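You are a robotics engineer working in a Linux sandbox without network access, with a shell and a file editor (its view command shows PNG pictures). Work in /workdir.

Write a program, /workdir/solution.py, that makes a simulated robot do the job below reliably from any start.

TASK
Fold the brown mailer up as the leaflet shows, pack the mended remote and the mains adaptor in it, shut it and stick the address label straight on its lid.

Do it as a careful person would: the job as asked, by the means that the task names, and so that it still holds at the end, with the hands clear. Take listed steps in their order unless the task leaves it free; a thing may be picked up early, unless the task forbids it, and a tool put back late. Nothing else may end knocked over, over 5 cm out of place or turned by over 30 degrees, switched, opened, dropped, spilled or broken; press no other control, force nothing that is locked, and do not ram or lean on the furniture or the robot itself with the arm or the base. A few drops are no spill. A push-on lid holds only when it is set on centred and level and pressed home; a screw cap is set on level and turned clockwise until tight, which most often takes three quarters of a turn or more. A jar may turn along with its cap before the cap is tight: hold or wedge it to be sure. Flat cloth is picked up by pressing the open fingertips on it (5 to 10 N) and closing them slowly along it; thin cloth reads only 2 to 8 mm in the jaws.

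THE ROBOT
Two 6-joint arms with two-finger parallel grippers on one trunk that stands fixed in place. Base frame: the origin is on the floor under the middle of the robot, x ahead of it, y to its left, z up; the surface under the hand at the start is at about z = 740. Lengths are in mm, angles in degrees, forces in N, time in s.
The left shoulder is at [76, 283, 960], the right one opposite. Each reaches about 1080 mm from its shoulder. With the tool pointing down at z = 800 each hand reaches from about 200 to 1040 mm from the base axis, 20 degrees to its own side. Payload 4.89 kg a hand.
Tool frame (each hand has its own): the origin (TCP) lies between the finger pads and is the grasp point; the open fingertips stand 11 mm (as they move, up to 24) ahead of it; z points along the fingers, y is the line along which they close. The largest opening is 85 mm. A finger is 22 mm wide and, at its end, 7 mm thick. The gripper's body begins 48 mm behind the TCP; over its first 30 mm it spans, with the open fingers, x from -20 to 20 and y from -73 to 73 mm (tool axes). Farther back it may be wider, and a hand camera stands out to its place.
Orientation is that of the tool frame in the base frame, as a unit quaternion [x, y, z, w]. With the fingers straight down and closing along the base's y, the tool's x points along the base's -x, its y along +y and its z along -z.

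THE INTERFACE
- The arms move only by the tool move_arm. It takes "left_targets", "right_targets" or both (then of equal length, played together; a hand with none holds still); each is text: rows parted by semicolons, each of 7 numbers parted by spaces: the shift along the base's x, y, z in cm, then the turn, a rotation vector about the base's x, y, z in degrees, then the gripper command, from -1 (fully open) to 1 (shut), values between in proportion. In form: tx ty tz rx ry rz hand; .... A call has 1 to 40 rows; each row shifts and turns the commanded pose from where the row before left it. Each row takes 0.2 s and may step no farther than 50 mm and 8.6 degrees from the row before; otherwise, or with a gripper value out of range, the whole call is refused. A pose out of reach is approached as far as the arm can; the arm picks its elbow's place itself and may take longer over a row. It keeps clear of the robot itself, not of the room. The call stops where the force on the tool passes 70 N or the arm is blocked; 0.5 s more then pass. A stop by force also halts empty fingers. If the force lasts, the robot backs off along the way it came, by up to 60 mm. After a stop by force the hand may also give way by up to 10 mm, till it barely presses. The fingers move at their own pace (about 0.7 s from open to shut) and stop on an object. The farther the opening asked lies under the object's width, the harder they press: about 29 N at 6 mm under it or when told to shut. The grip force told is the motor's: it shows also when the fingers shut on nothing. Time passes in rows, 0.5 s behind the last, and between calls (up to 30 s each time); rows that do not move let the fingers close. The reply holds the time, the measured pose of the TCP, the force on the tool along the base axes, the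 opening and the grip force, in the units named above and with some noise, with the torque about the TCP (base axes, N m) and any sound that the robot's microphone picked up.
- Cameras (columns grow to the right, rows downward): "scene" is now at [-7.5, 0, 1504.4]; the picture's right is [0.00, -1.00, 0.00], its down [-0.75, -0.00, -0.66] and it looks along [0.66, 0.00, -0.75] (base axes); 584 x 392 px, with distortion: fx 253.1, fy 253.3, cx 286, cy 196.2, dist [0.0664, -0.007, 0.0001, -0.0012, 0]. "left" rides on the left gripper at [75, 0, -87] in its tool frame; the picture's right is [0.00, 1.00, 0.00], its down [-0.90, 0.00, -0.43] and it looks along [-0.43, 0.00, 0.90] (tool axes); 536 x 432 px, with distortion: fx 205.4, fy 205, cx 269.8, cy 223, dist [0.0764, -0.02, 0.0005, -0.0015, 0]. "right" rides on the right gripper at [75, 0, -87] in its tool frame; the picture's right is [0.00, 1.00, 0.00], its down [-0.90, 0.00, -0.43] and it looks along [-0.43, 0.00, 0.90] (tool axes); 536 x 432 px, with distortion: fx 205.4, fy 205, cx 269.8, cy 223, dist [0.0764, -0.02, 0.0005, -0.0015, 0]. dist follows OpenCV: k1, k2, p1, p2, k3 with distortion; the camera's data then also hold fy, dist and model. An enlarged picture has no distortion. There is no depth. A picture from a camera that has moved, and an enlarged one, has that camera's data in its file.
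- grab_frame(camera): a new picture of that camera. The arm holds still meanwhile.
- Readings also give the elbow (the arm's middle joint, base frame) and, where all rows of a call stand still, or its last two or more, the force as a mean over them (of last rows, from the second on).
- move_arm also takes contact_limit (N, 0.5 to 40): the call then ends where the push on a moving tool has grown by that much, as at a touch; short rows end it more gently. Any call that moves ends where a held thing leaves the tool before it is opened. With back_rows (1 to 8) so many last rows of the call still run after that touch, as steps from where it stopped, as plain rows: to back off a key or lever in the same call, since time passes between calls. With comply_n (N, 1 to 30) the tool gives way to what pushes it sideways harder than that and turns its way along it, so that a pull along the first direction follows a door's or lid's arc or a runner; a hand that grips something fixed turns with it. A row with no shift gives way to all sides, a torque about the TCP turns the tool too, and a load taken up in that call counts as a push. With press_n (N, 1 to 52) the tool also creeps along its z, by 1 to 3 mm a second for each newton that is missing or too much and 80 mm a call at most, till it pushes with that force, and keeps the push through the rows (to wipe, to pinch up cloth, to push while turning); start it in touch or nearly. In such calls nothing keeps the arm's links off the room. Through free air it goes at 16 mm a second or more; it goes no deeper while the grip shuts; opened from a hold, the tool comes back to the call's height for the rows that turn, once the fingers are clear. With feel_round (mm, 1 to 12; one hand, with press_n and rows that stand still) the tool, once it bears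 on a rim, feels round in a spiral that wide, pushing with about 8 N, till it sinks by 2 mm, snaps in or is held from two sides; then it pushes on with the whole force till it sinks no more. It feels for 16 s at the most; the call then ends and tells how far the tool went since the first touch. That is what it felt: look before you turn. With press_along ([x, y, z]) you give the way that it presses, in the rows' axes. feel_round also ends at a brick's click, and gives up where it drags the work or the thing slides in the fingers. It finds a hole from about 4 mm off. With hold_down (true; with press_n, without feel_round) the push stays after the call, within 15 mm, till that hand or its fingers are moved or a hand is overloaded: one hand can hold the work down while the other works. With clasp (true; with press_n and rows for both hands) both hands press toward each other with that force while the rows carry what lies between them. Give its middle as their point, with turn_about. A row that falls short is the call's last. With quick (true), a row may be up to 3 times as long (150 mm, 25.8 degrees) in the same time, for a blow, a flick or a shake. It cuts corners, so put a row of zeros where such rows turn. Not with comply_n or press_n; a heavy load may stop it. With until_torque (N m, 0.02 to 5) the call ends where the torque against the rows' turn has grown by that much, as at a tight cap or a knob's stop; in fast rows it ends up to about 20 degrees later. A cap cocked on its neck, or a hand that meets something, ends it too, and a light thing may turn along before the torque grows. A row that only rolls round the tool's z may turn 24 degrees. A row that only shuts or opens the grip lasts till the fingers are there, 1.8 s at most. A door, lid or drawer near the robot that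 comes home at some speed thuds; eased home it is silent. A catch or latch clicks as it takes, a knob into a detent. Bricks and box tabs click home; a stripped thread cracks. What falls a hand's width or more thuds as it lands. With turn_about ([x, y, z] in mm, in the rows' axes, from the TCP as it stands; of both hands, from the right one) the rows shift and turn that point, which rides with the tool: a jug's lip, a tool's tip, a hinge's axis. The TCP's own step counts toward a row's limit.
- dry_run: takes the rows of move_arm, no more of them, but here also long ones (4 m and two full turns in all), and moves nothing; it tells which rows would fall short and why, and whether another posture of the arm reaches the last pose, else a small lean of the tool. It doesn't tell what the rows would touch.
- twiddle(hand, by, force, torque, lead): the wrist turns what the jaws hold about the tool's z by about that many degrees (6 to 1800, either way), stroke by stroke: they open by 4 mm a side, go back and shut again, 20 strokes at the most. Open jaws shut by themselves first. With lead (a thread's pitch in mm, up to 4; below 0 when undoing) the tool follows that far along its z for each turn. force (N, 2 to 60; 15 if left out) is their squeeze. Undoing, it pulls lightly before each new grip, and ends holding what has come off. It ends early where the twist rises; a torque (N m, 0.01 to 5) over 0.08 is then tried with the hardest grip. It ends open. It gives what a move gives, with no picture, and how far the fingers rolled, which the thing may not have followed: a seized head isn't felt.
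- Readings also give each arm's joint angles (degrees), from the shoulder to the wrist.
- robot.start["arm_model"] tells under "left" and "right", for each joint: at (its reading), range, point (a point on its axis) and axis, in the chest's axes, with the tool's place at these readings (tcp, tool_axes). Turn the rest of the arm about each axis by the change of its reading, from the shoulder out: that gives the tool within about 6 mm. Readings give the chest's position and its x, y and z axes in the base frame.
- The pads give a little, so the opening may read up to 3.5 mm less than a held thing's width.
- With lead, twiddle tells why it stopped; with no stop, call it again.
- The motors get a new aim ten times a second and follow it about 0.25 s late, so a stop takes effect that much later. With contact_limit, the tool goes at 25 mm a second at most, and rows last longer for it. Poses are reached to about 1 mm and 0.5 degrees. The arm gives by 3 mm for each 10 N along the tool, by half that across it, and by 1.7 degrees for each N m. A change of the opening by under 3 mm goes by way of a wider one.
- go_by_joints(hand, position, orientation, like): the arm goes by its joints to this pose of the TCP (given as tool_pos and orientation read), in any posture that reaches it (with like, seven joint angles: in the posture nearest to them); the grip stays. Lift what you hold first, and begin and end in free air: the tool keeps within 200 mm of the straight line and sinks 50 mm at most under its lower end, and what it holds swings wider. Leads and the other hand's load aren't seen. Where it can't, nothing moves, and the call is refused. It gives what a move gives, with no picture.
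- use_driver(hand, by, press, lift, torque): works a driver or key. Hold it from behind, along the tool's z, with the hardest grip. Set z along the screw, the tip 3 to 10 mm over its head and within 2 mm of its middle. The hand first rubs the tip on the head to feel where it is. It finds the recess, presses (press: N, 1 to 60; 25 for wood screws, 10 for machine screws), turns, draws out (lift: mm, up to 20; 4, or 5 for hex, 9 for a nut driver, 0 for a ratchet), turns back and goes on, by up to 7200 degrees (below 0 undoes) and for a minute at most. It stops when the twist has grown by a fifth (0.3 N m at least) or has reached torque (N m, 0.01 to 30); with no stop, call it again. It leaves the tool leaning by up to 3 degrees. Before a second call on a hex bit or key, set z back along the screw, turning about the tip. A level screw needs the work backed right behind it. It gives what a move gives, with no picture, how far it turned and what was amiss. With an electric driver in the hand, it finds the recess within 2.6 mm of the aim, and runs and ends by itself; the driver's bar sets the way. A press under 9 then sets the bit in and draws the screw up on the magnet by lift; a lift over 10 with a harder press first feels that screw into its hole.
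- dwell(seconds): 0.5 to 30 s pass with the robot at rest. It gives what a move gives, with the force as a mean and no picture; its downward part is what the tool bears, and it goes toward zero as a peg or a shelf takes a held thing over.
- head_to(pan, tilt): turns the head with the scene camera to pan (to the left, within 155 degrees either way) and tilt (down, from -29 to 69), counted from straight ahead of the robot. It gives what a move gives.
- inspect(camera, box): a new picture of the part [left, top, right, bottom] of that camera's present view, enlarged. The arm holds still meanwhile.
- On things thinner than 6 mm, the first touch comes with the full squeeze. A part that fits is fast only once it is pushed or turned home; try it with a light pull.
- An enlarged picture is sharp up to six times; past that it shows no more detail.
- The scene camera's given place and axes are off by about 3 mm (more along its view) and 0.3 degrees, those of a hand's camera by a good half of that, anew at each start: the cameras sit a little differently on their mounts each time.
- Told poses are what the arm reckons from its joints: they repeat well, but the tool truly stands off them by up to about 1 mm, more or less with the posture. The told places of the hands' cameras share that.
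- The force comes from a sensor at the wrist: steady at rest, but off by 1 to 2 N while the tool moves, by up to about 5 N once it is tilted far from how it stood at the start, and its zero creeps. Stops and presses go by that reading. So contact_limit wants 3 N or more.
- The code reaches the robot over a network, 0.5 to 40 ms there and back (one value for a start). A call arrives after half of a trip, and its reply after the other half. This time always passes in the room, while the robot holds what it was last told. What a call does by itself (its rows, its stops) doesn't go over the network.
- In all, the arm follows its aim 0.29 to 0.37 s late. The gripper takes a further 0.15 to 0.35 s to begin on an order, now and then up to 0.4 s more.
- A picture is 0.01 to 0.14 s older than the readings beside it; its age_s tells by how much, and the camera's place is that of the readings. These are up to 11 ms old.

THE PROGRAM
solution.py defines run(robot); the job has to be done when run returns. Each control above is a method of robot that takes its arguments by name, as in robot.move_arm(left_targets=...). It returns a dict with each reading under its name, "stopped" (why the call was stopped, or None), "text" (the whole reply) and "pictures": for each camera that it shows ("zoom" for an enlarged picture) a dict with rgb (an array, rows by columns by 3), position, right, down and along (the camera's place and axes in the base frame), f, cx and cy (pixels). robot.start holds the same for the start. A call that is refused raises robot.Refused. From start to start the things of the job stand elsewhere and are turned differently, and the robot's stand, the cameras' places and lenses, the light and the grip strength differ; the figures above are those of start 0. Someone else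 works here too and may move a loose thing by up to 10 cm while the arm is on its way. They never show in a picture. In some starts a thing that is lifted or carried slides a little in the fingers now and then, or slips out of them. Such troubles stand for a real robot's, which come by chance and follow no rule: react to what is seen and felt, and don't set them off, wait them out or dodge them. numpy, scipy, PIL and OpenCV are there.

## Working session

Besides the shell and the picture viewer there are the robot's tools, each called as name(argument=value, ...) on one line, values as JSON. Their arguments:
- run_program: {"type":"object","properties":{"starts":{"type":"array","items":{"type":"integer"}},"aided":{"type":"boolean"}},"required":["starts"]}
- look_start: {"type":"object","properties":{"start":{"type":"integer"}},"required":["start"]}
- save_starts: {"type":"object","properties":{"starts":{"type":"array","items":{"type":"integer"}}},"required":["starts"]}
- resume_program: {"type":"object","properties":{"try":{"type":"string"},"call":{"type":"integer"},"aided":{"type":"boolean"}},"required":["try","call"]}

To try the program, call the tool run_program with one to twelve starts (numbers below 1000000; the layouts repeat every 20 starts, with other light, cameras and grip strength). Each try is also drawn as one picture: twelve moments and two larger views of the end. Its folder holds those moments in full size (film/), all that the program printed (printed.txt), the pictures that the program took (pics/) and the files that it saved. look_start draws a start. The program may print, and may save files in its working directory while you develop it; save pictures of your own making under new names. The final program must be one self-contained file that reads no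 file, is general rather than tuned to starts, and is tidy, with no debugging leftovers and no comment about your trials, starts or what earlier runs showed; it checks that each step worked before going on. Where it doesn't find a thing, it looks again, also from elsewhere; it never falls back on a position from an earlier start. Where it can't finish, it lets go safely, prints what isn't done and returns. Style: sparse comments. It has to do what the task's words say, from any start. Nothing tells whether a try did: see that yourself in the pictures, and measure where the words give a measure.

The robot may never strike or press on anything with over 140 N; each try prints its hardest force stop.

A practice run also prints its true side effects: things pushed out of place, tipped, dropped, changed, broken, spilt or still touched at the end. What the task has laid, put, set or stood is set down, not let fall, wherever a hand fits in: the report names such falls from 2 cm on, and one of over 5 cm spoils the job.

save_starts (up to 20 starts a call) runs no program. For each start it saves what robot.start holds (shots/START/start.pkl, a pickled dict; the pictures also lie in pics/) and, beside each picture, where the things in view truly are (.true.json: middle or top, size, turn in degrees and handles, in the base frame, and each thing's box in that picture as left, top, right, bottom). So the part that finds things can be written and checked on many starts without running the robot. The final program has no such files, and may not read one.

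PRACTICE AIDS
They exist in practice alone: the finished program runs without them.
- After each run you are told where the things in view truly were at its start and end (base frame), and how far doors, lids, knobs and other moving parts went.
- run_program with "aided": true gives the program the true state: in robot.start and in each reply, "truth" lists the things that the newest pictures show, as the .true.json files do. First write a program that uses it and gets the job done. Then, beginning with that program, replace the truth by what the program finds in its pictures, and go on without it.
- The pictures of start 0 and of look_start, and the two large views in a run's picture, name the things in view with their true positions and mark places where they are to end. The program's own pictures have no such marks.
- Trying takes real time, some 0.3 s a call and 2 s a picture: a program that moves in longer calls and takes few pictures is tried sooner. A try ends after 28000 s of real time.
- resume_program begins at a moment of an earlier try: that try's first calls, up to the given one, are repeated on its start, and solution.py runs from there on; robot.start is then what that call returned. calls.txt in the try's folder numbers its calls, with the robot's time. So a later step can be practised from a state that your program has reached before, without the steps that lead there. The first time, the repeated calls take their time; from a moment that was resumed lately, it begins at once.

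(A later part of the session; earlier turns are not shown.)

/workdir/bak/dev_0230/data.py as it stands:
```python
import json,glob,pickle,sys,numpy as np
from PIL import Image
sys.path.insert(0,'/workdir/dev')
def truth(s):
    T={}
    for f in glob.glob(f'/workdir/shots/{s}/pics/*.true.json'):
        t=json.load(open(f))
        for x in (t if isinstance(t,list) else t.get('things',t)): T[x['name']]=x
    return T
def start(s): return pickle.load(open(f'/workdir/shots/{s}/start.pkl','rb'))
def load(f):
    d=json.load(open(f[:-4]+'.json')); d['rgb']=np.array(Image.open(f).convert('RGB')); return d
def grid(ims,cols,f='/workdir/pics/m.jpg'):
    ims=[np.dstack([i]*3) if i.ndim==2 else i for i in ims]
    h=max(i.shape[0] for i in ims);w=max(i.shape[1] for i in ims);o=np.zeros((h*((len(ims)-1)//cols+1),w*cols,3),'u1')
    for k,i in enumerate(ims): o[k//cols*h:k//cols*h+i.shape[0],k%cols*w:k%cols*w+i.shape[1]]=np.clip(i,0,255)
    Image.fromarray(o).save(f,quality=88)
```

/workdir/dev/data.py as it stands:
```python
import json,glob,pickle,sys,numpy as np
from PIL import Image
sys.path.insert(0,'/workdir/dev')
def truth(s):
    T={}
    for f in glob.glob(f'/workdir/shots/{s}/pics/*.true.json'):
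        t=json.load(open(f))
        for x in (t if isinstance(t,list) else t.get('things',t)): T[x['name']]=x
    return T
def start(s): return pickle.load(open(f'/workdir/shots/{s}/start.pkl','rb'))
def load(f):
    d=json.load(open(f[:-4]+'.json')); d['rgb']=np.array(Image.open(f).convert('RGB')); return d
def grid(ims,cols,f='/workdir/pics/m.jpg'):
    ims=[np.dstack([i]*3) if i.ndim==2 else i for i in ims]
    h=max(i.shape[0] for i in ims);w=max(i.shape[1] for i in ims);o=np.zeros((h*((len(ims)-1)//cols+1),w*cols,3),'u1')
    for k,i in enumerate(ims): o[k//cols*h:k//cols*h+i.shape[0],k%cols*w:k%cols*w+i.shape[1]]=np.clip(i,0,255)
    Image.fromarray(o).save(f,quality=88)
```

run_program(starts=[0,3,7,9,11,13,15,17,19], aided=true)

```text
start 0: the program ran to its end; ended at 4 s after 4 calls; force stops 0; side effects: none; picture: runs/048_start0/film.png
truly, at the start (base frame, mm): brown mailer middle [606.0, 53.0, 741.0], turned -104.0 degrees; mended remote middle [622.0, 327.0, 748.0], turned -84.0 degrees; brown mailer inside top [610.0, 52.0, 743.0], turned -104.0 degrees; mains adaptor middle [760.0, 282.0, 751.0], turned -24.0 degrees; address label middle [665.0, -315.0, 815.0], turned -101.0 degrees; brown mailer right inner wall middle [556.0, -146.0, 741.0], turned to 0.0 degrees (shut 90.0, open 0.0); brown mailer right wall top middle [565.0, -111.0, 741.0], turned to 0.0 degrees (shut 90.0, open 0.0); brown mailer right outer wall middle [573.0, -77.0, 741.0], turned to -0.0 degrees (shut 90.0, open 0.0); brown mailer right back ear middle [663.0, -89.0, 741.0], turned to 0.0 degrees (shut 90.0, open 0.0); label feeder middle [701.0, -322.0, 777.0], turned -101.0 degrees; brown mailer right front ear middle [488.0, -45.0,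 741.0], turned to -0.0 degrees (shut 90.0, open 0.0); brown mailer right lid wing middle [755.0, -101.0, 741.0], turned to 0.0 degrees (shut 90.0, open 0.0); brown mailer left front ear middle [548.0, 195.0, 741.0], turned to -0.0 degrees (shut 90.0, open 0.0); brown mailer left inner wall middle [655.0, 252.0, 741.0], turned to 0.0 degrees (shut 90.0, open 0.0); brown mailer back wall middle [695.0, 31.0, 741.0], turned to -0.0 degrees (shut 90.0, open 0.0); brown mailer left wall top middle [647.0, 217.0, 741.0], turned to 0.0 degrees (shut 90.0, open 0.0)
truly, at the end (base frame, mm): brown mailer middle [606.0, 53.0, 741.0], turned -104.0 degrees; mended remote middle [622.0, 327.0, 748.0], turned -84.0 degrees; brown mailer inside top [610.0, 52.0, 743.0], turned -104.0 degrees; mains adaptor middle [760.0, 282.0, 751.0], turned -24.0 degrees; address label middle [665.0, -315.0, 815.0], turned -101.0 degrees; label feeder middle [701.0, -322.0, 777.0], turned -101.0 degrees; leaflet middle [955.0, -329.0, 882.0], turned -93.0 degrees; brown mailer left back ear middle [723.0, 151.0, 741.0], turned to 0.0 degrees (shut 90.0, open 0.0); brown mailer left wall top middle [647.0, 217.0, 741.0], turned to 0.0 degrees (shut 90.0, open 0.0); brown mailer left inner wall middle [655.0, 252.0, 741.0], turned to 0.0 degrees (shut 90.0, open 0.0); brown mailer left outer wall middle [638.0, 183.0, 741.0], turned to -0.0 degrees (shut 90.0, open 0.0); brown mailer right lid wing middle [755.0, -101.0, 741.0], turned to 0.0 degrees (shut 90.0, open 0.0); brown mailer left lid wing middle [810.0, 119.0, 741.0], turned to 0.0 degrees (shut 90.0, open 0.0); brown mailer right back ear middle [663.0, -89.0, 741.0], turned to 0.0 degrees (shut 90.0, open 0.0); brown mailer left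 front ear middle [548.0, 195.0, 741.0], turned to -0.0 degrees (shut 90.0, open 0.0); brown mailer back wall middle [695.0, 31.0, 741.0], turned to -0.0 degrees (shut 90.0, open 0.0)
truly, parts that move: brown mailer right inner wall turns from 90 (shut) to 0 (open) degrees: 0 at the start, 0 to 0 on the way, 0 at the end; brown mailer right wall top turns from 90 (shut) to 0 (open) degrees: 0 at the start, 0 to 0 on the way, 0 at the end; brown mailer right outer wall turns from 90 (shut) to 0 (open) degrees: -0 at the start, -0 to -0 on the way, -0 at the end; brown mailer right back ear turns from 90 (shut) to 0 (open) degrees: 0 at the start, 0 to 0 on the way, 0 at the end; brown mailer right front ear turns from 90 (shut) to 0 (open) degrees: -0 at the start, -0 to -0 on the way, -0 at the end; brown mailer right lid wing turns from 90 (shut) to 0 (open) degrees: 0 at the start, 0 to 0 on the way, 0 at the end; brown mailer left front ear turns from 90 (shut) to 0 (open) degrees: -0 at the start, -0 to -0 on the way, -0 at the end; brown mailer left inner wall turns from 90 (shut) to 0 (open) degrees: 0 at the start, 0 to 0 on the way, 0 at the end
left 0 88.34086673861566
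right 0 87.66433554101991
282.00000000000006
None

start 3: the program ran to its end; ended at 3 s after 4 calls; force stops 0; side effects: none; picture: runs/048_start3/film.png
truly, at the start (base frame, mm): brown mailer middle [406.0, -357.0, 741.0], turned -128.0 degrees; mended remote middle [282.0, -109.0, 748.0], turned 95.0 degrees; brown mailer inside top [409.0, -359.0, 743.0], turned -128.0 degrees; mains adaptor middle [654.0, -195.0, 751.0], turned 176.0 degrees; address label middle [394.0, -762.0, 815.0], turned -55.0 degrees; brown mailer right back ear middle [402.0, -510.0, 741.0], turned to 0.0 degrees (shut 90.0, open 0.0); brown mailer right outer wall middle [325.0, -463.0, 741.0], turned to -0.0 degrees (shut 90.0, open 0.0); brown mailer right lid wing middle [481.0, -558.0, 741.0], turned to 0.0 degrees (shut 90.0, open 0.0); brown mailer right wall top middle [303.0, -491.0, 741.0], turned to 0.0 degrees (shut 90.0, open 0.0); brown mailer back wall middle [479.0, -413.0, 741.0], turned to -0.0 degrees (shut 90.0, open 0.0); brown mailer right inner wall middle [281.0, -519.0, 741.0], turned to 0.0 degrees (shut 90.0, open 0.0); brown mailer lid middle [550.0, -467.0, 741.0], turned to -0.0 degrees (shut 90.0, open 0.0); brown mailer right front ear middle [259.0, -400.0, 741.0], turned to -0.0 degrees (shut 90.0, open 0.0); label feeder middle [425.0, -741.0, 777.0], turned -55.0 degrees; brown mailer front wall middle [334.0, -301.0, 741.0], turned to 0.0 degrees (shut 90.0, open 0.0); brown mailer tuck flap middle [618.0, -520.0, 741.0], turned to -0.0 degrees (shut 90.0, open 0.0)
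truly, at the end (base frame, mm): brown mailer middle [406.0, -357.0, 741.0], turned -128.0 degrees; mended remote middle [282.0, -109.0, 748.0], turned 95.0 degrees; brown mailer inside top [409.0, -359.0, 743.0], turned -128.0 degrees; mains adaptor middle [654.0, -195.0, 751.0], turned 176.0 degrees; address label middle [394.0, -762.0, 815.0], turned -55.0 degrees; label feeder middle [425.0, -741.0, 777.0], turned -55.0 degrees; brown mailer left front ear middle [410.0, -204.0, 741.0], turned to -0.0 degrees (shut 90.0, open 0.0); brown mailer left outer wall middle [487.0, -251.0, 741.0], turned to -0.0 degrees (shut 90.0, open 0.0); brown mailer left wall top middle [509.0, -223.0, 741.0], turned to 0.0 degrees (shut 90.0, open 0.0); brown mailer front wall middle [334.0, -301.0, 741.0], turned to 0.0 degrees (shut 90.0, open 0.0); brown mailer left inner wall middle [531.0, -195.0, 741.0], turned to 0.0 degrees (shut 90.0, open 0.0); brown mailer right lid wing middle [481.0, -558.0, 741.0], turned to 0.0 degrees (shut 90.0, open 0.0); leaflet middle [658.0, -848.0, 882.0], turned -93.0 degrees; brown mailer left back ear middle [553.0, -314.0, 741.0], turned to 0.0 degrees (shut 90.0, open 0.0); brown mailer right back ear middle [402.0, -510.0, 741.0], turned to 0.0 degrees (shut 90.0, open 0.0); brown mailer back wall middle [479.0, -413.0, 741.0], turned to -0.0 degrees (shut 90.0, open 0.0)
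truly, parts that move: brown mailer right back ear turns from 90 (shut) to 0 (open) degrees: 0 at the start, 0 to 0 on the way, 0 at the end; brown mailer right outer wall turns from 90 (shut) to 0 (open) degrees: -0 at the start, -0 to -0 on the way, -0 at the end; brown mailer right lid wing turns from 90 (shut) to 0 (open) degrees: 0 at the start, 0 to 0 on the way, 0 at the end; brown mailer right wall top turns from 90 (shut) to 0 (open) degrees: 0 at the start, 0 to 0 on the way, 0 at the end; brown mailer back wall turns from 90 (shut) to 0 (open) degrees: -0 at the start, -0 to -0 on the way, -0 at the end; brown mailer right inner wall turns from 90 (shut) to 0 (open) degrees: 0 at the start, 0 to 0 on the way, 0 at the end; brown mailer lid turns from 90 (shut) to 0 (open) degrees: -0 at the start, -0 to -0 on the way, -0 at the end; brown mailer right front ear turns from 90 (shut) to 0 (open) degrees: -0 at the start, -0 to -0 on the way, -0 at the end
left 0 34.987884328480845
right 0 225.0000003
128.62098115337932
None

start 7: the program ran to its end; ended at 3 s after 4 calls; force stops 0; side effects: none; picture: runs/048_start7/film.png
truly, at the start (base frame, mm): brown mailer middle [525.0, 72.0, 741.0], turned -73.0 degrees; mended remote middle [320.0, 217.0, 748.0], turned -74.0 degrees; brown mailer inside top [529.0, 73.0, 743.0], turned -73.0 degrees; mains adaptor middle [587.0, 349.0, 751.0], turned -79.0 degrees; address label middle [752.0, -268.0, 815.0], turned -44.0 degrees; brown mailer right inner wall middle [584.0, -124.0, 741.0], turned to 0.0 degrees (shut 90.0, open 0.0); brown mailer right wall top middle [574.0, -91.0, 741.0], turned to 0.0 degrees (shut 90.0, open 0.0); brown mailer right outer wall middle [563.0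, -56.0, 741.0], turned to -0.0 degrees (shut 90.0, open 0.0); brown mailer right front ear middle [474.0, -73.0, 741.0], turned to -0.0 degrees (shut 90.0, open 0.0); brown mailer right back ear middle [647.0, -21.0, 741.0], turned to 0.0 degrees (shut 90.0, open 0.0); brown mailer left lid wing middle [667.0, 233.0, 741.0], turned to 0.0 degrees (shut 90.0, open 0.0); brown mailer left back ear middle [576.0, 216.0, 741.0], turned to 0.0 degrees (shut 90.0, open 0.0); brown mailer front wall middle [438.0, 45.0, 741.0], turned to 0.0 degrees (shut 90.0, open 0.0); brown mailer back wall middle [613.0, 98.0, 741.0], turned to -0.0 degrees (shut 90.0, open 0.0); brown mailer right lid wing middle [732.0, 15.0, 741.0], turned to 0.0 degrees (shut 90.0, open 0.0); label feeder middle [778.0, -241.0, 777.0], turned -44.0 degrees
truly, at the end (base frame, mm): brown mailer middle [525.0, 72.0, 741.0], turned -73.0 degrees; mended remote middle [320.0, 217.0, 748.0], turned -74.0 degrees; brown mailer inside top [529.0, 73.0, 743.0], turned -73.0 degrees; mains adaptor middle [587.0, 349.0, 751.0], turned -79.0 degrees; address label middle [752.0, -268.0, 815.0], turned -44.0 degrees; label feeder middle [778.0, -241.0, 777.0], turned -44.0 degrees; brown mailer left outer wall middle [487.0, 200.0, 741.0], turned to -0.0 degrees (shut 90.0, open 0.0); brown mailer left wall top middle [476.0, 234.0, 741.0], turned to 0.0 degrees (shut 90.0, open 0.0); brown mailer left back ear middle [576.0, 216.0, 741.0], turned to 0.0 degrees (shut 90.0, open 0.0); brown mailer left inner wall middle [466.0, 268.0, 741.0], turned to 0.0 degrees (shut 90.0, open 0.0); brown mailer right lid wing middle [732.0, 15.0, 741.0], turned to 0.0 degrees (shut 90.0, open 0.0); brown mailer left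 front ear middle [403.0, 164.0, 741.0], turned to -0.0 degrees (shut 90.0, open 0.0); brown mailer right back ear middle [647.0, -21.0, 741.0], turned to 0.0 degrees (shut 90.0, open 0.0); brown mailer left lid wing middle [667.0, 233.0, 741.0], turned to 0.0 degrees (shut 90.0, open 0.0); brown mailer back wall middle [613.0, 98.0, 741.0], turned to -0.0 degrees (shut 90.0, open 0.0); leaflet middle [1092.0, -24.0, 882.0], turned -44.0 degrees
truly, parts that move: brown mailer right inner wall turns from 90 (shut) to 0 (open) degrees: 0 at the start, 0 to 0 on the way, 0 at the end; brown mailer right wall top turns from 90 (shut) to 0 (open) degrees: 0 at the start, 0 to 0 on the way, 0 at the end; brown mailer right outer wall turns from 90 (shut) to 0 (open) degrees: -0 at the start, -0 to -0 on the way, -0 at the end; brown mailer right front ear turns from 90 (shut) to 0 (open) degrees: -0 at the start, -0 to -0 on the way, -0 at the end; brown mailer right back ear turns from 90 (shut) to 0 (open) degrees: 0 at the start, 0 to 0 on the way, 0 at the end; brown mailer left lid wing turns from 90 (shut) to 0 (open) degrees: 0 at the start, 0 to 0 on the way, 0 at the end; brown mailer left back ear turns from 90 (shut) to 0 (open) degrees: 0 at the start, 0 to 0 on the way, 0 at the end; brown mailer front wall turns from 90 (shut) to 0 (open) degrees: 0 at the start, 0 to 0 on the way, 0 at the end
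left 0 225.0000003
right 6 36.82410288000483
268.3059778808515
None

start 9: the program ran to its end; ended at 3 s after 4 calls; force stops 0; side effects: none; picture: runs/048_start9/film.png
truly, at the start (base frame, mm): brown mailer middle [434.0, -466.0, 741.0], turned -73.0 degrees; mended remote middle [278.0, -122.0, 748.0], turned 44.0 degrees; brown mailer inside top [438.0, -465.0, 743.0], turned -73.0 degrees; mains adaptor middle [435.0, -133.0, 751.0], turned 104.0 degrees; address label middle [450.0, -798.0, 815.0], turned -75.0 degrees; label feeder middle [486.0, -788.0, 777.0], turned -75.0 degrees; brown mailer right wall top middle [485.0, -628.0, 741.0], turned to 0.0 degrees (shut 90.0, open 0.0); brown mailer right inner wall middle [496.0, -661.0, 741.0], turned to 0.0 degrees (shut 90.0, open 0.0); brown mailer right outer wall middle [474.0, -593.0, 741.0], turned to -0.0 degrees (shut 90.0, open 0.0); brown mailer right front ear middle [385.0, -611.0, 741.0], turned to -0.0 degrees (shut 90.0, open 0.0); brown mailer right back ear middle [557.0, -557.0, 741.0], turned to 0.0 degrees (shut 90.0, open 0.0); leaflet middle [659.0, -850.0, 882.0], turned -90.0 degrees; brown mailer left lid wing middle [574.0, -303.0, 741.0], turned to 0.0 degrees (shut 90.0, open 0.0); brown mailer front wall middle [347.0, -493.0, 741.0], turned to 0.0 degrees (shut 90.0, open 0.0); brown mailer back wall middle [522.0, -439.0, 741.0], turned to -0.0 degrees (shut 90.0, open 0.0); brown mailer right lid wing middle [642.0, -520.0, 741.0], turned to 0.0 degrees (shut 90.0, open 0.0)
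truly, at the end (base frame, mm): brown mailer middle [434.0, -466.0, 741.0], turned -73.0 degrees; mended remote middle [278.0, -122.0, 748.0], turned 44.0 degrees; brown mailer inside top [438.0, -465.0, 743.0], turned -73.0 degrees; mains adaptor middle [435.0, -133.0, 751.0], turned 104.0 degrees; address label middle [450.0, -798.0, 815.0], turned -75.0 degrees; label feeder middle [486.0, -788.0, 777.0], turned -75.0 degrees; brown mailer left inner wall middle [373.0, -271.0, 741.0], turned to 0.0 degrees (shut 90.0, open 0.0); brown mailer left wall top middle [384.0, -304.0, 741.0], turned to 0.0 degrees (shut 90.0, open 0.0); brown mailer right inner wall middle [496.0, -661.0, 741.0], turned to 0.0 degrees (shut 90.0, open 0.0); brown mailer right front ear middle [385.0, -611.0, 741.0], turned to -0.0 degrees (shut 90.0, open 0.0); brown mailer right wall top middle [485.0, -628.0, 741.0], turned to 0.0 degrees (shut 90.0, open 0.0); brown mailer left back ear middle [484.0, -321.0, 741.0], turned to 0.0 degrees (shut 90.0, open 0.0); brown mailer left outer wall middle [395.0, -339.0, 741.0], turned to -0.0 degrees (shut 90.0, open 0.0); brown mailer right outer wall middle [474.0, -593.0, 741.0], turned to -0.0 degrees (shut 90.0, open 0.0); leaflet middle [659.0, -850.0, 882.0], turned -90.0 degrees; brown mailer left lid wing middle [574.0, -303.0, 741.0], turned to 0.0 degrees (shut 90.0, open 0.0)
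truly, parts that move: brown mailer right wall top turns from 90 (shut) to 0 (open) degrees: 0 at the start, 0 to 0 on the way, 0 at the end; brown mailer right inner wall turns from 90 (shut) to 0 (open) degrees: 0 at the start, 0 to 0 on the way, 0 at the end; brown mailer right outer wall turns from 90 (shut) to 0 (open) degrees: -0 at the start, -0 to -0 on the way, -0 at the end; brown mailer right front ear turns from 90 (shut) to 0 (open) degrees: -0 at the start, -0 to -0 on the way, -0 at the end; brown mailer right back ear turns from 90 (shut) to 0 (open) degrees: 0 at the start, 0 to 0 on the way, 0 at the end; brown mailer left lid wing turns from 90 (shut) to 0 (open) degrees: 0 at the start, 0 to 0 on the way, 0 at the end; brown mailer front wall turns from 90 (shut) to 0 (open) degrees: 0 at the start, 0 to 0 on the way, 0 at the end; brown mailer back wall turns from 90 (shut) to 0 (open) degrees: -0 at the start, -0 to -0 on the way, -0 at the end
left 0 29.010429812389702
right 0 225.0000003
124.32726564077089
None

start 11: the program ran to its end; ended at 3 s after 4 calls; force stops 0; side effects: none; picture: runs/048_start11/film.png
truly, at the start (base frame, mm): brown mailer middle [689.0, 23.0, 741.0], turned -65.0 degrees; mended remote middle [463.0, 137.0, 748.0], turned -38.0 degrees; brown mailer inside top [692.0, 24.0, 743.0], turned -65.0 degrees; mains adaptor middle [722.0, 306.0, 751.0], turned 27.0 degrees; address label middle [953.0, -178.0, 815.0], turned -77.0 degrees; brown mailer right inner wall middle [775.0, -163.0, 741.0], turned to 0.0 degrees (shut 90.0, open 0.0); brown mailer right front ear middle [659.0, -127.0, 741.0], turned to -0.0 degrees (shut 90.0, open 0.0); brown mailer right wall top middle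 [760.0, -131.0, 741.0], turned to 0.0 degrees (shut 90.0, open 0.0); brown mailer right outer wall middle [745.0, -98.0, 741.0], turned to -0.0 degrees (shut 90.0, open 0.0); brown mailer left inner wall middle [602.0, 208.0, 741.0], turned to 0.0 degrees (shut 90.0, open 0.0); brown mailer left back ear middle [718.0, 173.0, 741.0], turned to 0.0 degrees (shut 90.0, open 0.0); brown mailer left wall top middle [617.0, 176.0, 741.0], turned to 0.0 degrees (shut 90.0, open 0.0); brown mailer left lid wing middle [806.0, 203.0, 741.0], turned to 0.0 degrees (shut 90.0, open 0.0); brown mailer right back ear middle [823.0, -51.0, 741.0], turned to 0.0 degrees (shut 90.0, open 0.0); brown mailer left outer wall middle [632.0, 144.0, 741.0], turned to -0.0 degrees (shut 90.0, open 0.0); label feeder middle [989.0, -169.0, 777.0], turned -77.0 degrees
truly, at the end (base frame, mm): brown mailer middle [689.0, 23.0, 741.0], turned -65.0 degrees; mended remote middle [463.0, 137.0, 748.0], turned -38.0 degrees; brown mailer inside top [692.0, 24.0, 743.0], turned -65.0 degrees; mains adaptor middle [722.0, 306.0, 751.0], turned 27.0 degrees; address label middle [953.0, -178.0, 815.0], turned -77.0 degrees; label feeder middle [989.0, -169.0, 777.0], turned -77.0 degrees; brown mailer right inner wall middle [775.0, -163.0, 741.0], turned to 0.0 degrees (shut 90.0, open 0.0); brown mailer left outer wall middle [632.0, 144.0, 741.0], turned to -0.0 degrees (shut 90.0, open 0.0); brown mailer right wall top middle [760.0, -131.0, 741.0], turned to 0.0 degrees (shut 90.0, open 0.0); brown mailer left wall top middle [617.0, 176.0, 741.0], turned to 0.0 degrees (shut 90.0, open 0.0); brown mailer left front ear middle [555.0, 97.0, 741.0], turned to -0.0 degrees (shut 90.0, open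 0.0); brown mailer left inner wall middle [602.0, 208.0, 741.0], turned to 0.0 degrees (shut 90.0, open 0.0); brown mailer right outer wall middle [745.0, -98.0, 741.0], turned to -0.0 degrees (shut 90.0, open 0.0); brown mailer left back ear middle [718.0, 173.0, 741.0], turned to 0.0 degrees (shut 90.0, open 0.0); brown mailer right back ear middle [823.0, -51.0, 741.0], turned to 0.0 degrees (shut 90.0, open 0.0); brown mailer front wall middle [606.0, -16.0, 741.0], turned to 0.0 degrees (shut 90.0, open 0.0)
truly, parts that move: brown mailer right inner wall turns from 90 (shut) to 0 (open) degrees: 0 at the start, 0 to 0 on the way, 0 at the end; brown mailer right front ear turns from 90 (shut) to 0 (open) degrees: -0 at the start, -0 to -0 on the way, -0 at the end; brown mailer right wall top turns from 90 (shut) to 0 (open) degrees: 0 at the start, 0 to 0 on the way, 0 at the end; brown mailer right outer wall turns from 90 (shut) to 0 (open) degrees: -0 at the start, -0 to -0 on the way, -0 at the end; brown mailer left inner wall turns from 90 (shut) to 0 (open) degrees: 0 at the start, 0 to 0 on the way, 0 at the end; brown mailer left back ear turns from 90 (shut) to 0 (open) degrees: 0 at the start, 0 to 0 on the way, 0 at the end; brown mailer left wall top turns from 90 (shut) to 0 (open) degrees: 0 at the start, 0 to 0 on the way, 0 at the end; brown mailer left lid wing turns from 90 (shut) to 0 (open) degrees: 0 at the start, 0 to 0 on the way, 0 at the end
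left 0 147.73188725018815
right 12 68.06644933099142
251.862940944005
None

start 13: the program ran to its end; ended at 3 s after 4 calls; force stops 0; side effects: none; picture: runs/048_start13/film.png
truly, at the start (base frame, mm): brown mailer middle [363.0, -377.0, 741.0], turned -59.0 degrees; mended remote middle [424.0, -71.0, 748.0], turned -133.0 degrees; brown mailer inside top [367.0, -375.0, 743.0], turned -59.0 degrees; mains adaptor middle [621.0, -112.0, 751.0], turned 135.0 degrees; address label middle [431.0, -730.0, 815.0], turned -55.0 degrees; brown mailer right inner wall middle [469.0, -553.0, 741.0], turned to 0.0 degrees (shut 90.0, open 0.0); brown mailer right wall top middle [451.0, -522.0, 741.0], turned to 0.0 degrees (shut 90.0, open 0.0); brown mailer right outer wall middle [432.0, -492.0, 741.0], turned to -0.0 degrees (shut 90.0, open 0.0); label feeder middle [461.0, -709.0, 777.0], turned -55.0 degrees; brown mailer right front ear middle [350.0, -530.0, 741.0], turned to -0.0 degrees (shut 90.0, open 0.0); brown mailer right back ear middle [504.0, -437.0, 741.0], turned to 0.0 degrees (shut 90.0, open 0.0); brown mailer front wall middle [285.0, -425.0, 741.0], turned to 0.0 degrees (shut 90.0, open 0.0); brown mailer right lid wing middle [578.0, -381.0, 741.0], turned to 0.0 degrees (shut 90.0, open 0.0); brown mailer back wall middle [442.0, -330.0, 741.0], turned to -0.0 degrees (shut 90.0, open 0.0); leaflet middle [682.0, -758.0, 882.0], turned -83.0 degrees; brown mailer left lid wing middle [460.0, -186.0, 741.0], turned to 0.0 degrees (shut 90.0, open 0.0)
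truly, at the end (base frame, mm): brown mailer middle [363.0, -377.0, 741.0], turned -59.0 degrees; mended remote middle [424.0, -71.0, 748.0], turned -133.0 degrees; brown mailer inside top [367.0, -375.0, 743.0], turned -59.0 degrees; mains adaptor middle [621.0, -112.0, 751.0], turned 135.0 degrees; address label middle [431.0, -730.0, 815.0], turned -55.0 degrees; label feeder middle [461.0, -709.0, 777.0], turned -55.0 degrees; leaflet middle [682.0, -758.0, 882.0], turned -83.0 degrees; brown mailer left lid wing middle [460.0, -186.0, 741.0], turned to 0.0 degrees (shut 90.0, open 0.0); brown mailer right inner wall middle [469.0, -553.0, 741.0], turned to 0.0 degrees (shut 90.0, open 0.0); brown mailer lid middle [518.0, -284.0, 741.0], turned to -0.0 degrees (shut 90.0, open 0.0); brown mailer left back ear middle [376.0, -225.0, 741.0], turned to 0.0 degrees (shut 90.0, open 0.0); brown mailer right wall top middle [451.0, -522.0, 741.0], turned to 0.0 degrees (shut 90.0, open 0.0); brown mailer tuck flap middle [592.0, -239.0, 741.0], turned to -0.0 degrees (shut 90.0, open 0.0); brown mailer back wall middle [442.0, -330.0, 741.0], turned to -0.0 degrees (shut 90.0, open 0.0); brown mailer right outer wall middle [432.0, -492.0, 741.0], turned to -0.0 degrees (shut 90.0, open 0.0); brown mailer right front ear middle [350.0, -530.0, 741.0], turned to -0.0 degrees (shut 90.0, open 0.0)
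truly, parts that move: brown mailer right inner wall turns from 90 (shut) to 0 (open) degrees: 0 at the start, 0 to 0 on the way, 0 at the end; brown mailer right wall top turns from 90 (shut) to 0 (open) degrees: 0 at the start, 0 to 0 on the way, 0 at the end; brown mailer right outer wall turns from 90 (shut) to 0 (open) degrees: -0 at the start, -0 to -0 on the way, -0 at the end; brown mailer right front ear turns from 90 (shut) to 0 (open) degrees: -0 at the start, -0 to -0 on the way, -0 at the end; brown mailer right back ear turns from 90 (shut) to 0 (open) degrees: 0 at the start, 0 to 0 on the way, 0 at the end; brown mailer front wall turns from 90 (shut) to 0 (open) degrees: 0 at the start, 0 to 0 on the way, 0 at the end; brown mailer right lid wing turns from 90 (shut) to 0 (open) degrees: 0 at the start, 0 to 0 on the way, 0 at the end; brown mailer back wall turns from 90 (shut) to 0 (open) degrees: -0 at the start, -0 to -0 on the way, -0 at the end
left 0 44.90760505861715
right 0 225.0000003
203.6903844646846
None

start 15: the program ran to its end; ended at 4 s after 4 calls; force stops 0; side effects: none; picture: runs/048_start15/film.png
truly, at the start (base frame, mm): brown mailer middle [643.0, -144.0, 741.0], turned -46.0 degrees; mended remote middle [427.0, 112.0, 748.0], turned -20.0 degrees; brown mailer inside top [646.0, -141.0, 743.0], turned -46.0 degrees; mains adaptor middle [676.0, 231.0, 751.0], turned -2.0 degrees; address label middle [879.0, -406.0, 815.0], turned -14.0 degrees; brown mailer right front ear middle [664.0, -296.0, 741.0], turned to -0.0 degrees (shut 90.0, open 0.0); brown mailer left lid wing middle [695.0, 64.0, 741.0], turned to 0.0 degrees (shut 90.0, open 0.0); brown mailer left back ear middle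 [622.0, 8.0, 741.0], turned to 0.0 degrees (shut 90.0, open 0.0); brown mailer left inner wall middle [501.0, 3.0, 741.0], turned to 0.0 degrees (shut 90.0, open 0.0); brown mailer left wall top middle [526.0, -22.0, 741.0], turned to 0.0 degrees (shut 90.0, open 0.0); brown mailer left outer wall middle [551.0, -48.0, 741.0], turned to -0.0 degrees (shut 90.0, open 0.0); brown mailer right wall top middle [761.0, -266.0, 741.0], turned to 0.0 degrees (shut 90.0, open 0.0); brown mailer right inner wall middle [785.0, -291.0, 741.0], turned to 0.0 degrees (shut 90.0, open 0.0); brown mailer right outer wall middle [736.0, -240.0, 741.0], turned to -0.0 degrees (shut 90.0, open 0.0); brown mailer front wall middle [577.0, -207.0, 741.0], turned to 0.0 degrees (shut 90.0, open 0.0); brown mailer lid middle [774.0, -18.0, 741.0], turned to -0.0 degrees (shut 90.0, open 0.0)
truly, at the end (base frame, mm): brown mailer middle [643.0, -144.0, 741.0], turned -46.0 degrees; mended remote middle [427.0, 112.0, 748.0], turned -20.0 degrees; brown mailer inside top [646.0, -141.0, 743.0], turned -46.0 degrees; mains adaptor middle [676.0, 231.0, 751.0], turned -2.0 degrees; address label middle [879.0, -406.0, 815.0], turned -14.0 degrees; label feeder middle [887.0, -370.0, 777.0], turned -14.0 degrees; brown mailer right back ear middle [794.0, -171.0, 741.0], turned to 0.0 degrees (shut 90.0, open 0.0); brown mailer right wall top middle [761.0, -266.0, 741.0], turned to 0.0 degrees (shut 90.0, open 0.0); brown mailer right inner wall middle [785.0, -291.0, 741.0], turned to 0.0 degrees (shut 90.0, open 0.0); brown mailer right outer wall middle [736.0, -240.0, 741.0], turned to -0.0 degrees (shut 90.0, open 0.0); brown mailer left back ear middle [622.0, 8.0, 741.0], turned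 to 0.0 degrees (shut 90.0, open 0.0); brown mailer right lid wing middle [853.0, -100.0, 741.0], turned to 0.0 degrees (shut 90.0, open 0.0); brown mailer left lid wing middle [695.0, 64.0, 741.0], turned to 0.0 degrees (shut 90.0, open 0.0); brown mailer left inner wall middle [501.0, 3.0, 741.0], turned to 0.0 degrees (shut 90.0, open 0.0); brown mailer left wall top middle [526.0, -22.0, 741.0], turned to 0.0 degrees (shut 90.0, open 0.0); brown mailer left outer wall middle [551.0, -48.0, 741.0], turned to -0.0 degrees (shut 90.0, open 0.0)
truly, parts that move: brown mailer right front ear turns from 90 (shut) to 0 (open) degrees: -0 at the start, -0 to -0 on the way, -0 at the end; brown mailer left lid wing turns from 90 (shut) to 0 (open) degrees: 0 at the start, 0 to 0 on the way, 0 at the end; brown mailer left back ear turns from 90 (shut) to 0 (open) degrees: 0 at the start, 0 to 0 on the way, 0 at the end; brown mailer left inner wall turns from 90 (shut) to 0 (open) degrees: 0 at the start, 0 to 0 on the way, 0 at the end; brown mailer left wall top turns from 90 (shut) to 0 (open) degrees: 0 at the start, 0 to 0 on the way, 0 at the end; brown mailer left outer wall turns from 90 (shut) to 0 (open) degrees: -0 at the start, -0 to -0 on the way, -0 at the end; brown mailer right wall top turns from 90 (shut) to 0 (open) degrees: 0 at the start, 0 to 0 on the way, 0 at the end; brown mailer right inner wall turns from 90 (shut) to 0 (open) degrees: 0 at the start, 0 to 0 on the way, 0 at the end
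left 0 155.25425925631578
right 6 33.10198446602635
251.06611502739509
None

start 17: the program ran to its end; ended at 4 s after 4 calls; force stops 0; side effects: none; picture: runs/048_start17/film.png
truly, at the start (base frame, mm): brown mailer middle [711.0, 115.0, 741.0], turned -145.0 degrees; mended remote middle [551.0, 262.0, 748.0], turned -23.0 degrees; brown mailer inside top [714.0, 112.0, 743.0], turned -145.0 degrees; mains adaptor middle [691.0, 379.0, 751.0], turned -149.0 degrees; address label middle [840.0, -256.0, 815.0], turned -64.0 degrees; brown mailer right inner wall middle [544.0, -3.0, 741.0], turned to 0.0 degrees (shut 90.0, open 0.0); brown mailer right wall top middle [573.0, 17.0, 741.0], turned to 0.0 degrees (shut 90.0, open 0.0); brown mailer right back ear middle [662.0, -30.0, 741.0], turned to 0.0 degrees (shut 90.0, open 0.0); brown mailer right lid wing middle [724.0, -99.0, 741.0], turned to 0.0 degrees (shut 90.0, open 0.0); brown mailer right outer wall middle [602.0, 38.0, 741.0], turned to -0.0 degrees (shut 90.0, open 0.0); brown mailer left front ear middle [760.0, 260.0, 741.0], turned to -0.0 degrees (shut 90.0, open 0.0); brown mailer right front ear middle [558.0, 117.0, 741.0], turned to -0.0 degrees (shut 90.0, open 0.0); brown mailer front wall middle [659.0, 190.0, 741.0], turned to 0.0 degrees (shut 90.0, open 0.0); brown mailer back wall middle [764.0, 40.0, 741.0], turned to -0.0 degrees (shut 90.0, open 0.0); brown mailer lid middle [816.0, -33.0, 741.0], turned to -0.0 degrees (shut 90.0, open 0.0); brown mailer left outer wall middle [820.0, 192.0, 741.0], turned to -0.0 degrees (shut 90.0, open 0.0)
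truly, at the end (base frame, mm): brown mailer middle [711.0, 115.0, 741.0], turned -145.0 degrees; mended remote middle [551.0, 262.0, 748.0], turned -23.0 degrees; brown mailer inside top [714.0, 112.0, 743.0], turned -145.0 degrees; mains adaptor middle [691.0, 379.0, 751.0], turned -149.0 degrees; address label middle [840.0, -256.0, 815.0], turned -64.0 degrees; label feeder middle [873.0, -240.0, 777.0], turned -64.0 degrees; brown mailer tuck flap middle [866.0, -103.0, 741.0], turned to -0.0 degrees (shut 90.0, open 0.0); brown mailer front wall middle [659.0, 190.0, 741.0], turned to 0.0 degrees (shut 90.0, open 0.0); brown mailer lid middle [816.0, -33.0, 741.0], turned to -0.0 degrees (shut 90.0, open 0.0); brown mailer right lid wing middle [724.0, -99.0, 741.0], turned to 0.0 degrees (shut 90.0, open 0.0); brown mailer right front ear middle [558.0, 117.0, 741.0], turned to -0.0 degrees (shut 90.0, open 0.0); leaflet middle [1137.0, -11.0, 882.0], turned -50.0 degrees; brown mailer left front ear middle [760.0, 260.0, 741.0], turned to -0.0 degrees (shut 90.0, open 0.0); brown mailer left lid wing middle [909.0, 32.0, 741.0], turned to 0.0 degrees (shut 90.0, open 0.0); brown mailer back wall middle [764.0, 40.0, 741.0], turned to -0.0 degrees (shut 90.0, open 0.0); brown mailer right outer wall middle [602.0, 38.0, 741.0], turned to -0.0 degrees (shut 90.0, open 0.0)
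truly, parts that move: brown mailer right inner wall turns from 90 (shut) to 0 (open) degrees: 0 at the start, 0 to 0 on the way, 0 at the end; brown mailer right wall top turns from 90 (shut) to 0 (open) degrees: 0 at the start, 0 to 0 on the way, 0 at the end; brown mailer right back ear turns from 90 (shut) to 0 (open) degrees: 0 at the start, 0 to 0 on the way, 0 at the end; brown mailer right lid wing turns from 90 (shut) to 0 (open) degrees: 0 at the start, 0 to 0 on the way, 0 at the end; brown mailer right outer wall turns from 90 (shut) to 0 (open) degrees: -0 at the start, -0 to -0 on the way, -0 at the end; brown mailer left front ear turns from 90 (shut) to 0 (open) degrees: -0 at the start, -0 to -0 on the way, -0 at the end; brown mailer right front ear turns from 90 (shut) to 0 (open) degrees: -0 at the start, -0 to -0 on the way, -0 at the end; brown mailer front wall turns from 90 (shut) to 0 (open) degrees: 0 at the start, 0 to 0 on the way, 0 at the end
left 0 157.24732198197046
right 12 22.30244373590824
255.58463183006768
None

start 19: the program ran to its end; ended at 4 s after 4 calls; force stops 0; side effects: none; picture: runs/048_start19/film.png
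truly, at the start (base frame, mm): brown mailer middle [674.0, 80.0, 741.0], turned -69.0 degrees; mended remote middle [411.0, 173.0, 748.0], turned 131.0 degrees; brown mailer inside top [677.0, 81.0, 743.0], turned -69.0 degrees; mains adaptor middle [544.0, -74.0, 751.0], turned 165.0 degrees; address label middle [940.0, -190.0, 815.0], turned -37.0 degrees; brown mailer left inner wall middle [599.0, 270.0, 741.0], turned to 0.0 degrees (shut 90.0, open 0.0); brown mailer left back ear middle [713.0, 228.0, 741.0], turned to 0.0 degrees (shut 90.0, open 0.0); brown mailer left wall top middle [612.0, 237.0, 741.0], turned to 0.0 degrees (shut 90.0, open 0.0); brown mailer left outer wall middle [625.0, 204.0, 741.0], turned to -0.0 degrees (shut 90.0, open 0.0); brown mailer left lid wing middle [802.0, 252.0, 741.0], turned to 0.0 degrees (shut 90.0, open 0.0); brown mailer left front ear middle [545.0, 162.0, 741.0], turned to -0.0 degrees (shut 90.0, open 0.0); brown mailer back wall middle [759.0, 113.0, 741.0], turned to -0.0 degrees (shut 90.0, open 0.0); brown mailer right front ear middle [635.0, -68.0, 741.0], turned to -0.0 degrees (shut 90.0, open 0.0); brown mailer right inner wall middle [748.0, -111.0, 741.0], turned to 0.0 degrees (shut 90.0, open 0.0); brown mailer lid middle [843.0, 146.0, 741.0], turned to -0.0 degrees (shut 90.0, open 0.0); brown mailer right wall top middle [735.0, -78.0, 741.0], turned to 0.0 degrees (shut 90.0, open 0.0)
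truly, at the end (base frame, mm): brown mailer middle [674.0, 80.0, 741.0], turned -69.0 degrees; mended remote middle [411.0, 173.0, 748.0], turned 131.0 degrees; brown mailer inside top [677.0, 81.0, 743.0], turned -69.0 degrees; mains adaptor middle [544.0, -74.0, 751.0], turned 165.0 degrees; address label middle [940.0, -190.0, 815.0], turned -37.0 degrees; label feeder middle [962.0, -160.0, 777.0], turned -37.0 degrees; brown mailer right inner wall middle [748.0, -111.0, 741.0], turned to 0.0 degrees (shut 90.0, open 0.0); brown mailer left front ear middle [545.0, 162.0, 741.0], turned to -0.0 degrees (shut 90.0, open 0.0); brown mailer right wall top middle [735.0, -78.0, 741.0], turned to 0.0 degrees (shut 90.0, open 0.0); brown mailer left outer wall middle [625.0, 204.0, 741.0], turned to -0.0 degrees (shut 90.0, open 0.0); brown mailer left wall top middle [612.0, 237.0, 741.0], turned to 0.0 degrees (shut 90.0, open 0.0); brown mailer right outer wall middle [722.0, -45.0, 741.0], turned to -0.0 degrees (shut 90.0, open 0.0); brown mailer left inner wall middle [599.0, 270.0, 741.0], turned to 0.0 degrees (shut 90.0, open 0.0); brown mailer front wall middle [589.0, 46.0, 741.0], turned to 0.0 degrees (shut 90.0, open 0.0); brown mailer right back ear middle [803.0, -3.0, 741.0], turned to 0.0 degrees (shut 90.0, open 0.0); brown mailer left back ear middle [713.0, 228.0, 741.0], turned to 0.0 degrees (shut 90.0, open 0.0)
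truly, parts that move: brown mailer left inner wall turns from 90 (shut) to 0 (open) degrees: 0 at the start, 0 to 0 on the way, 0 at the end; brown mailer left back ear turns from 90 (shut) to 0 (open) degrees: 0 at the start, 0 to 0 on the way, 0 at the end; brown mailer left wall top turns from 90 (shut) to 0 (open) degrees: 0 at the start, 0 to 0 on the way, 0 at the end; brown mailer left outer wall turns from 90 (shut) to 0 (open) degrees: -0 at the start, -0 to -0 on the way, -0 at the end; brown mailer left lid wing turns from 90 (shut) to 0 (open) degrees: 0 at the start, 0 to 0 on the way, 0 at the end; brown mailer left front ear turns from 90 (shut) to 0 (open) degrees: -0 at the start, -0 to -0 on the way, -0 at the end; brown mailer back wall turns from 90 (shut) to 0 (open) degrees: -0 at the start, -0 to -0 on the way, -0 at the end; brown mailer right front ear turns from 90 (shut) to 0 (open) degrees: -0 at the start, -0 to -0 on the way, -0 at the end
left 0 180.04876611032535
right 12 77.54636650963403
254.07270276894144
None
```

```bash
cd /workdir; python3 - <<'EOF'
import sys;sys.path.insert(0,'dev')
from data import *
ims=[]
for s in (0,3,7,17):
    D=pickle.load(open(f'runs/048_start{s}/survey.pkl','rb'))
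    ims+=[D['left']['rgb'],D['right']['rgb']]
grid(ims,4)
EOF
```

```text
(no output)
```

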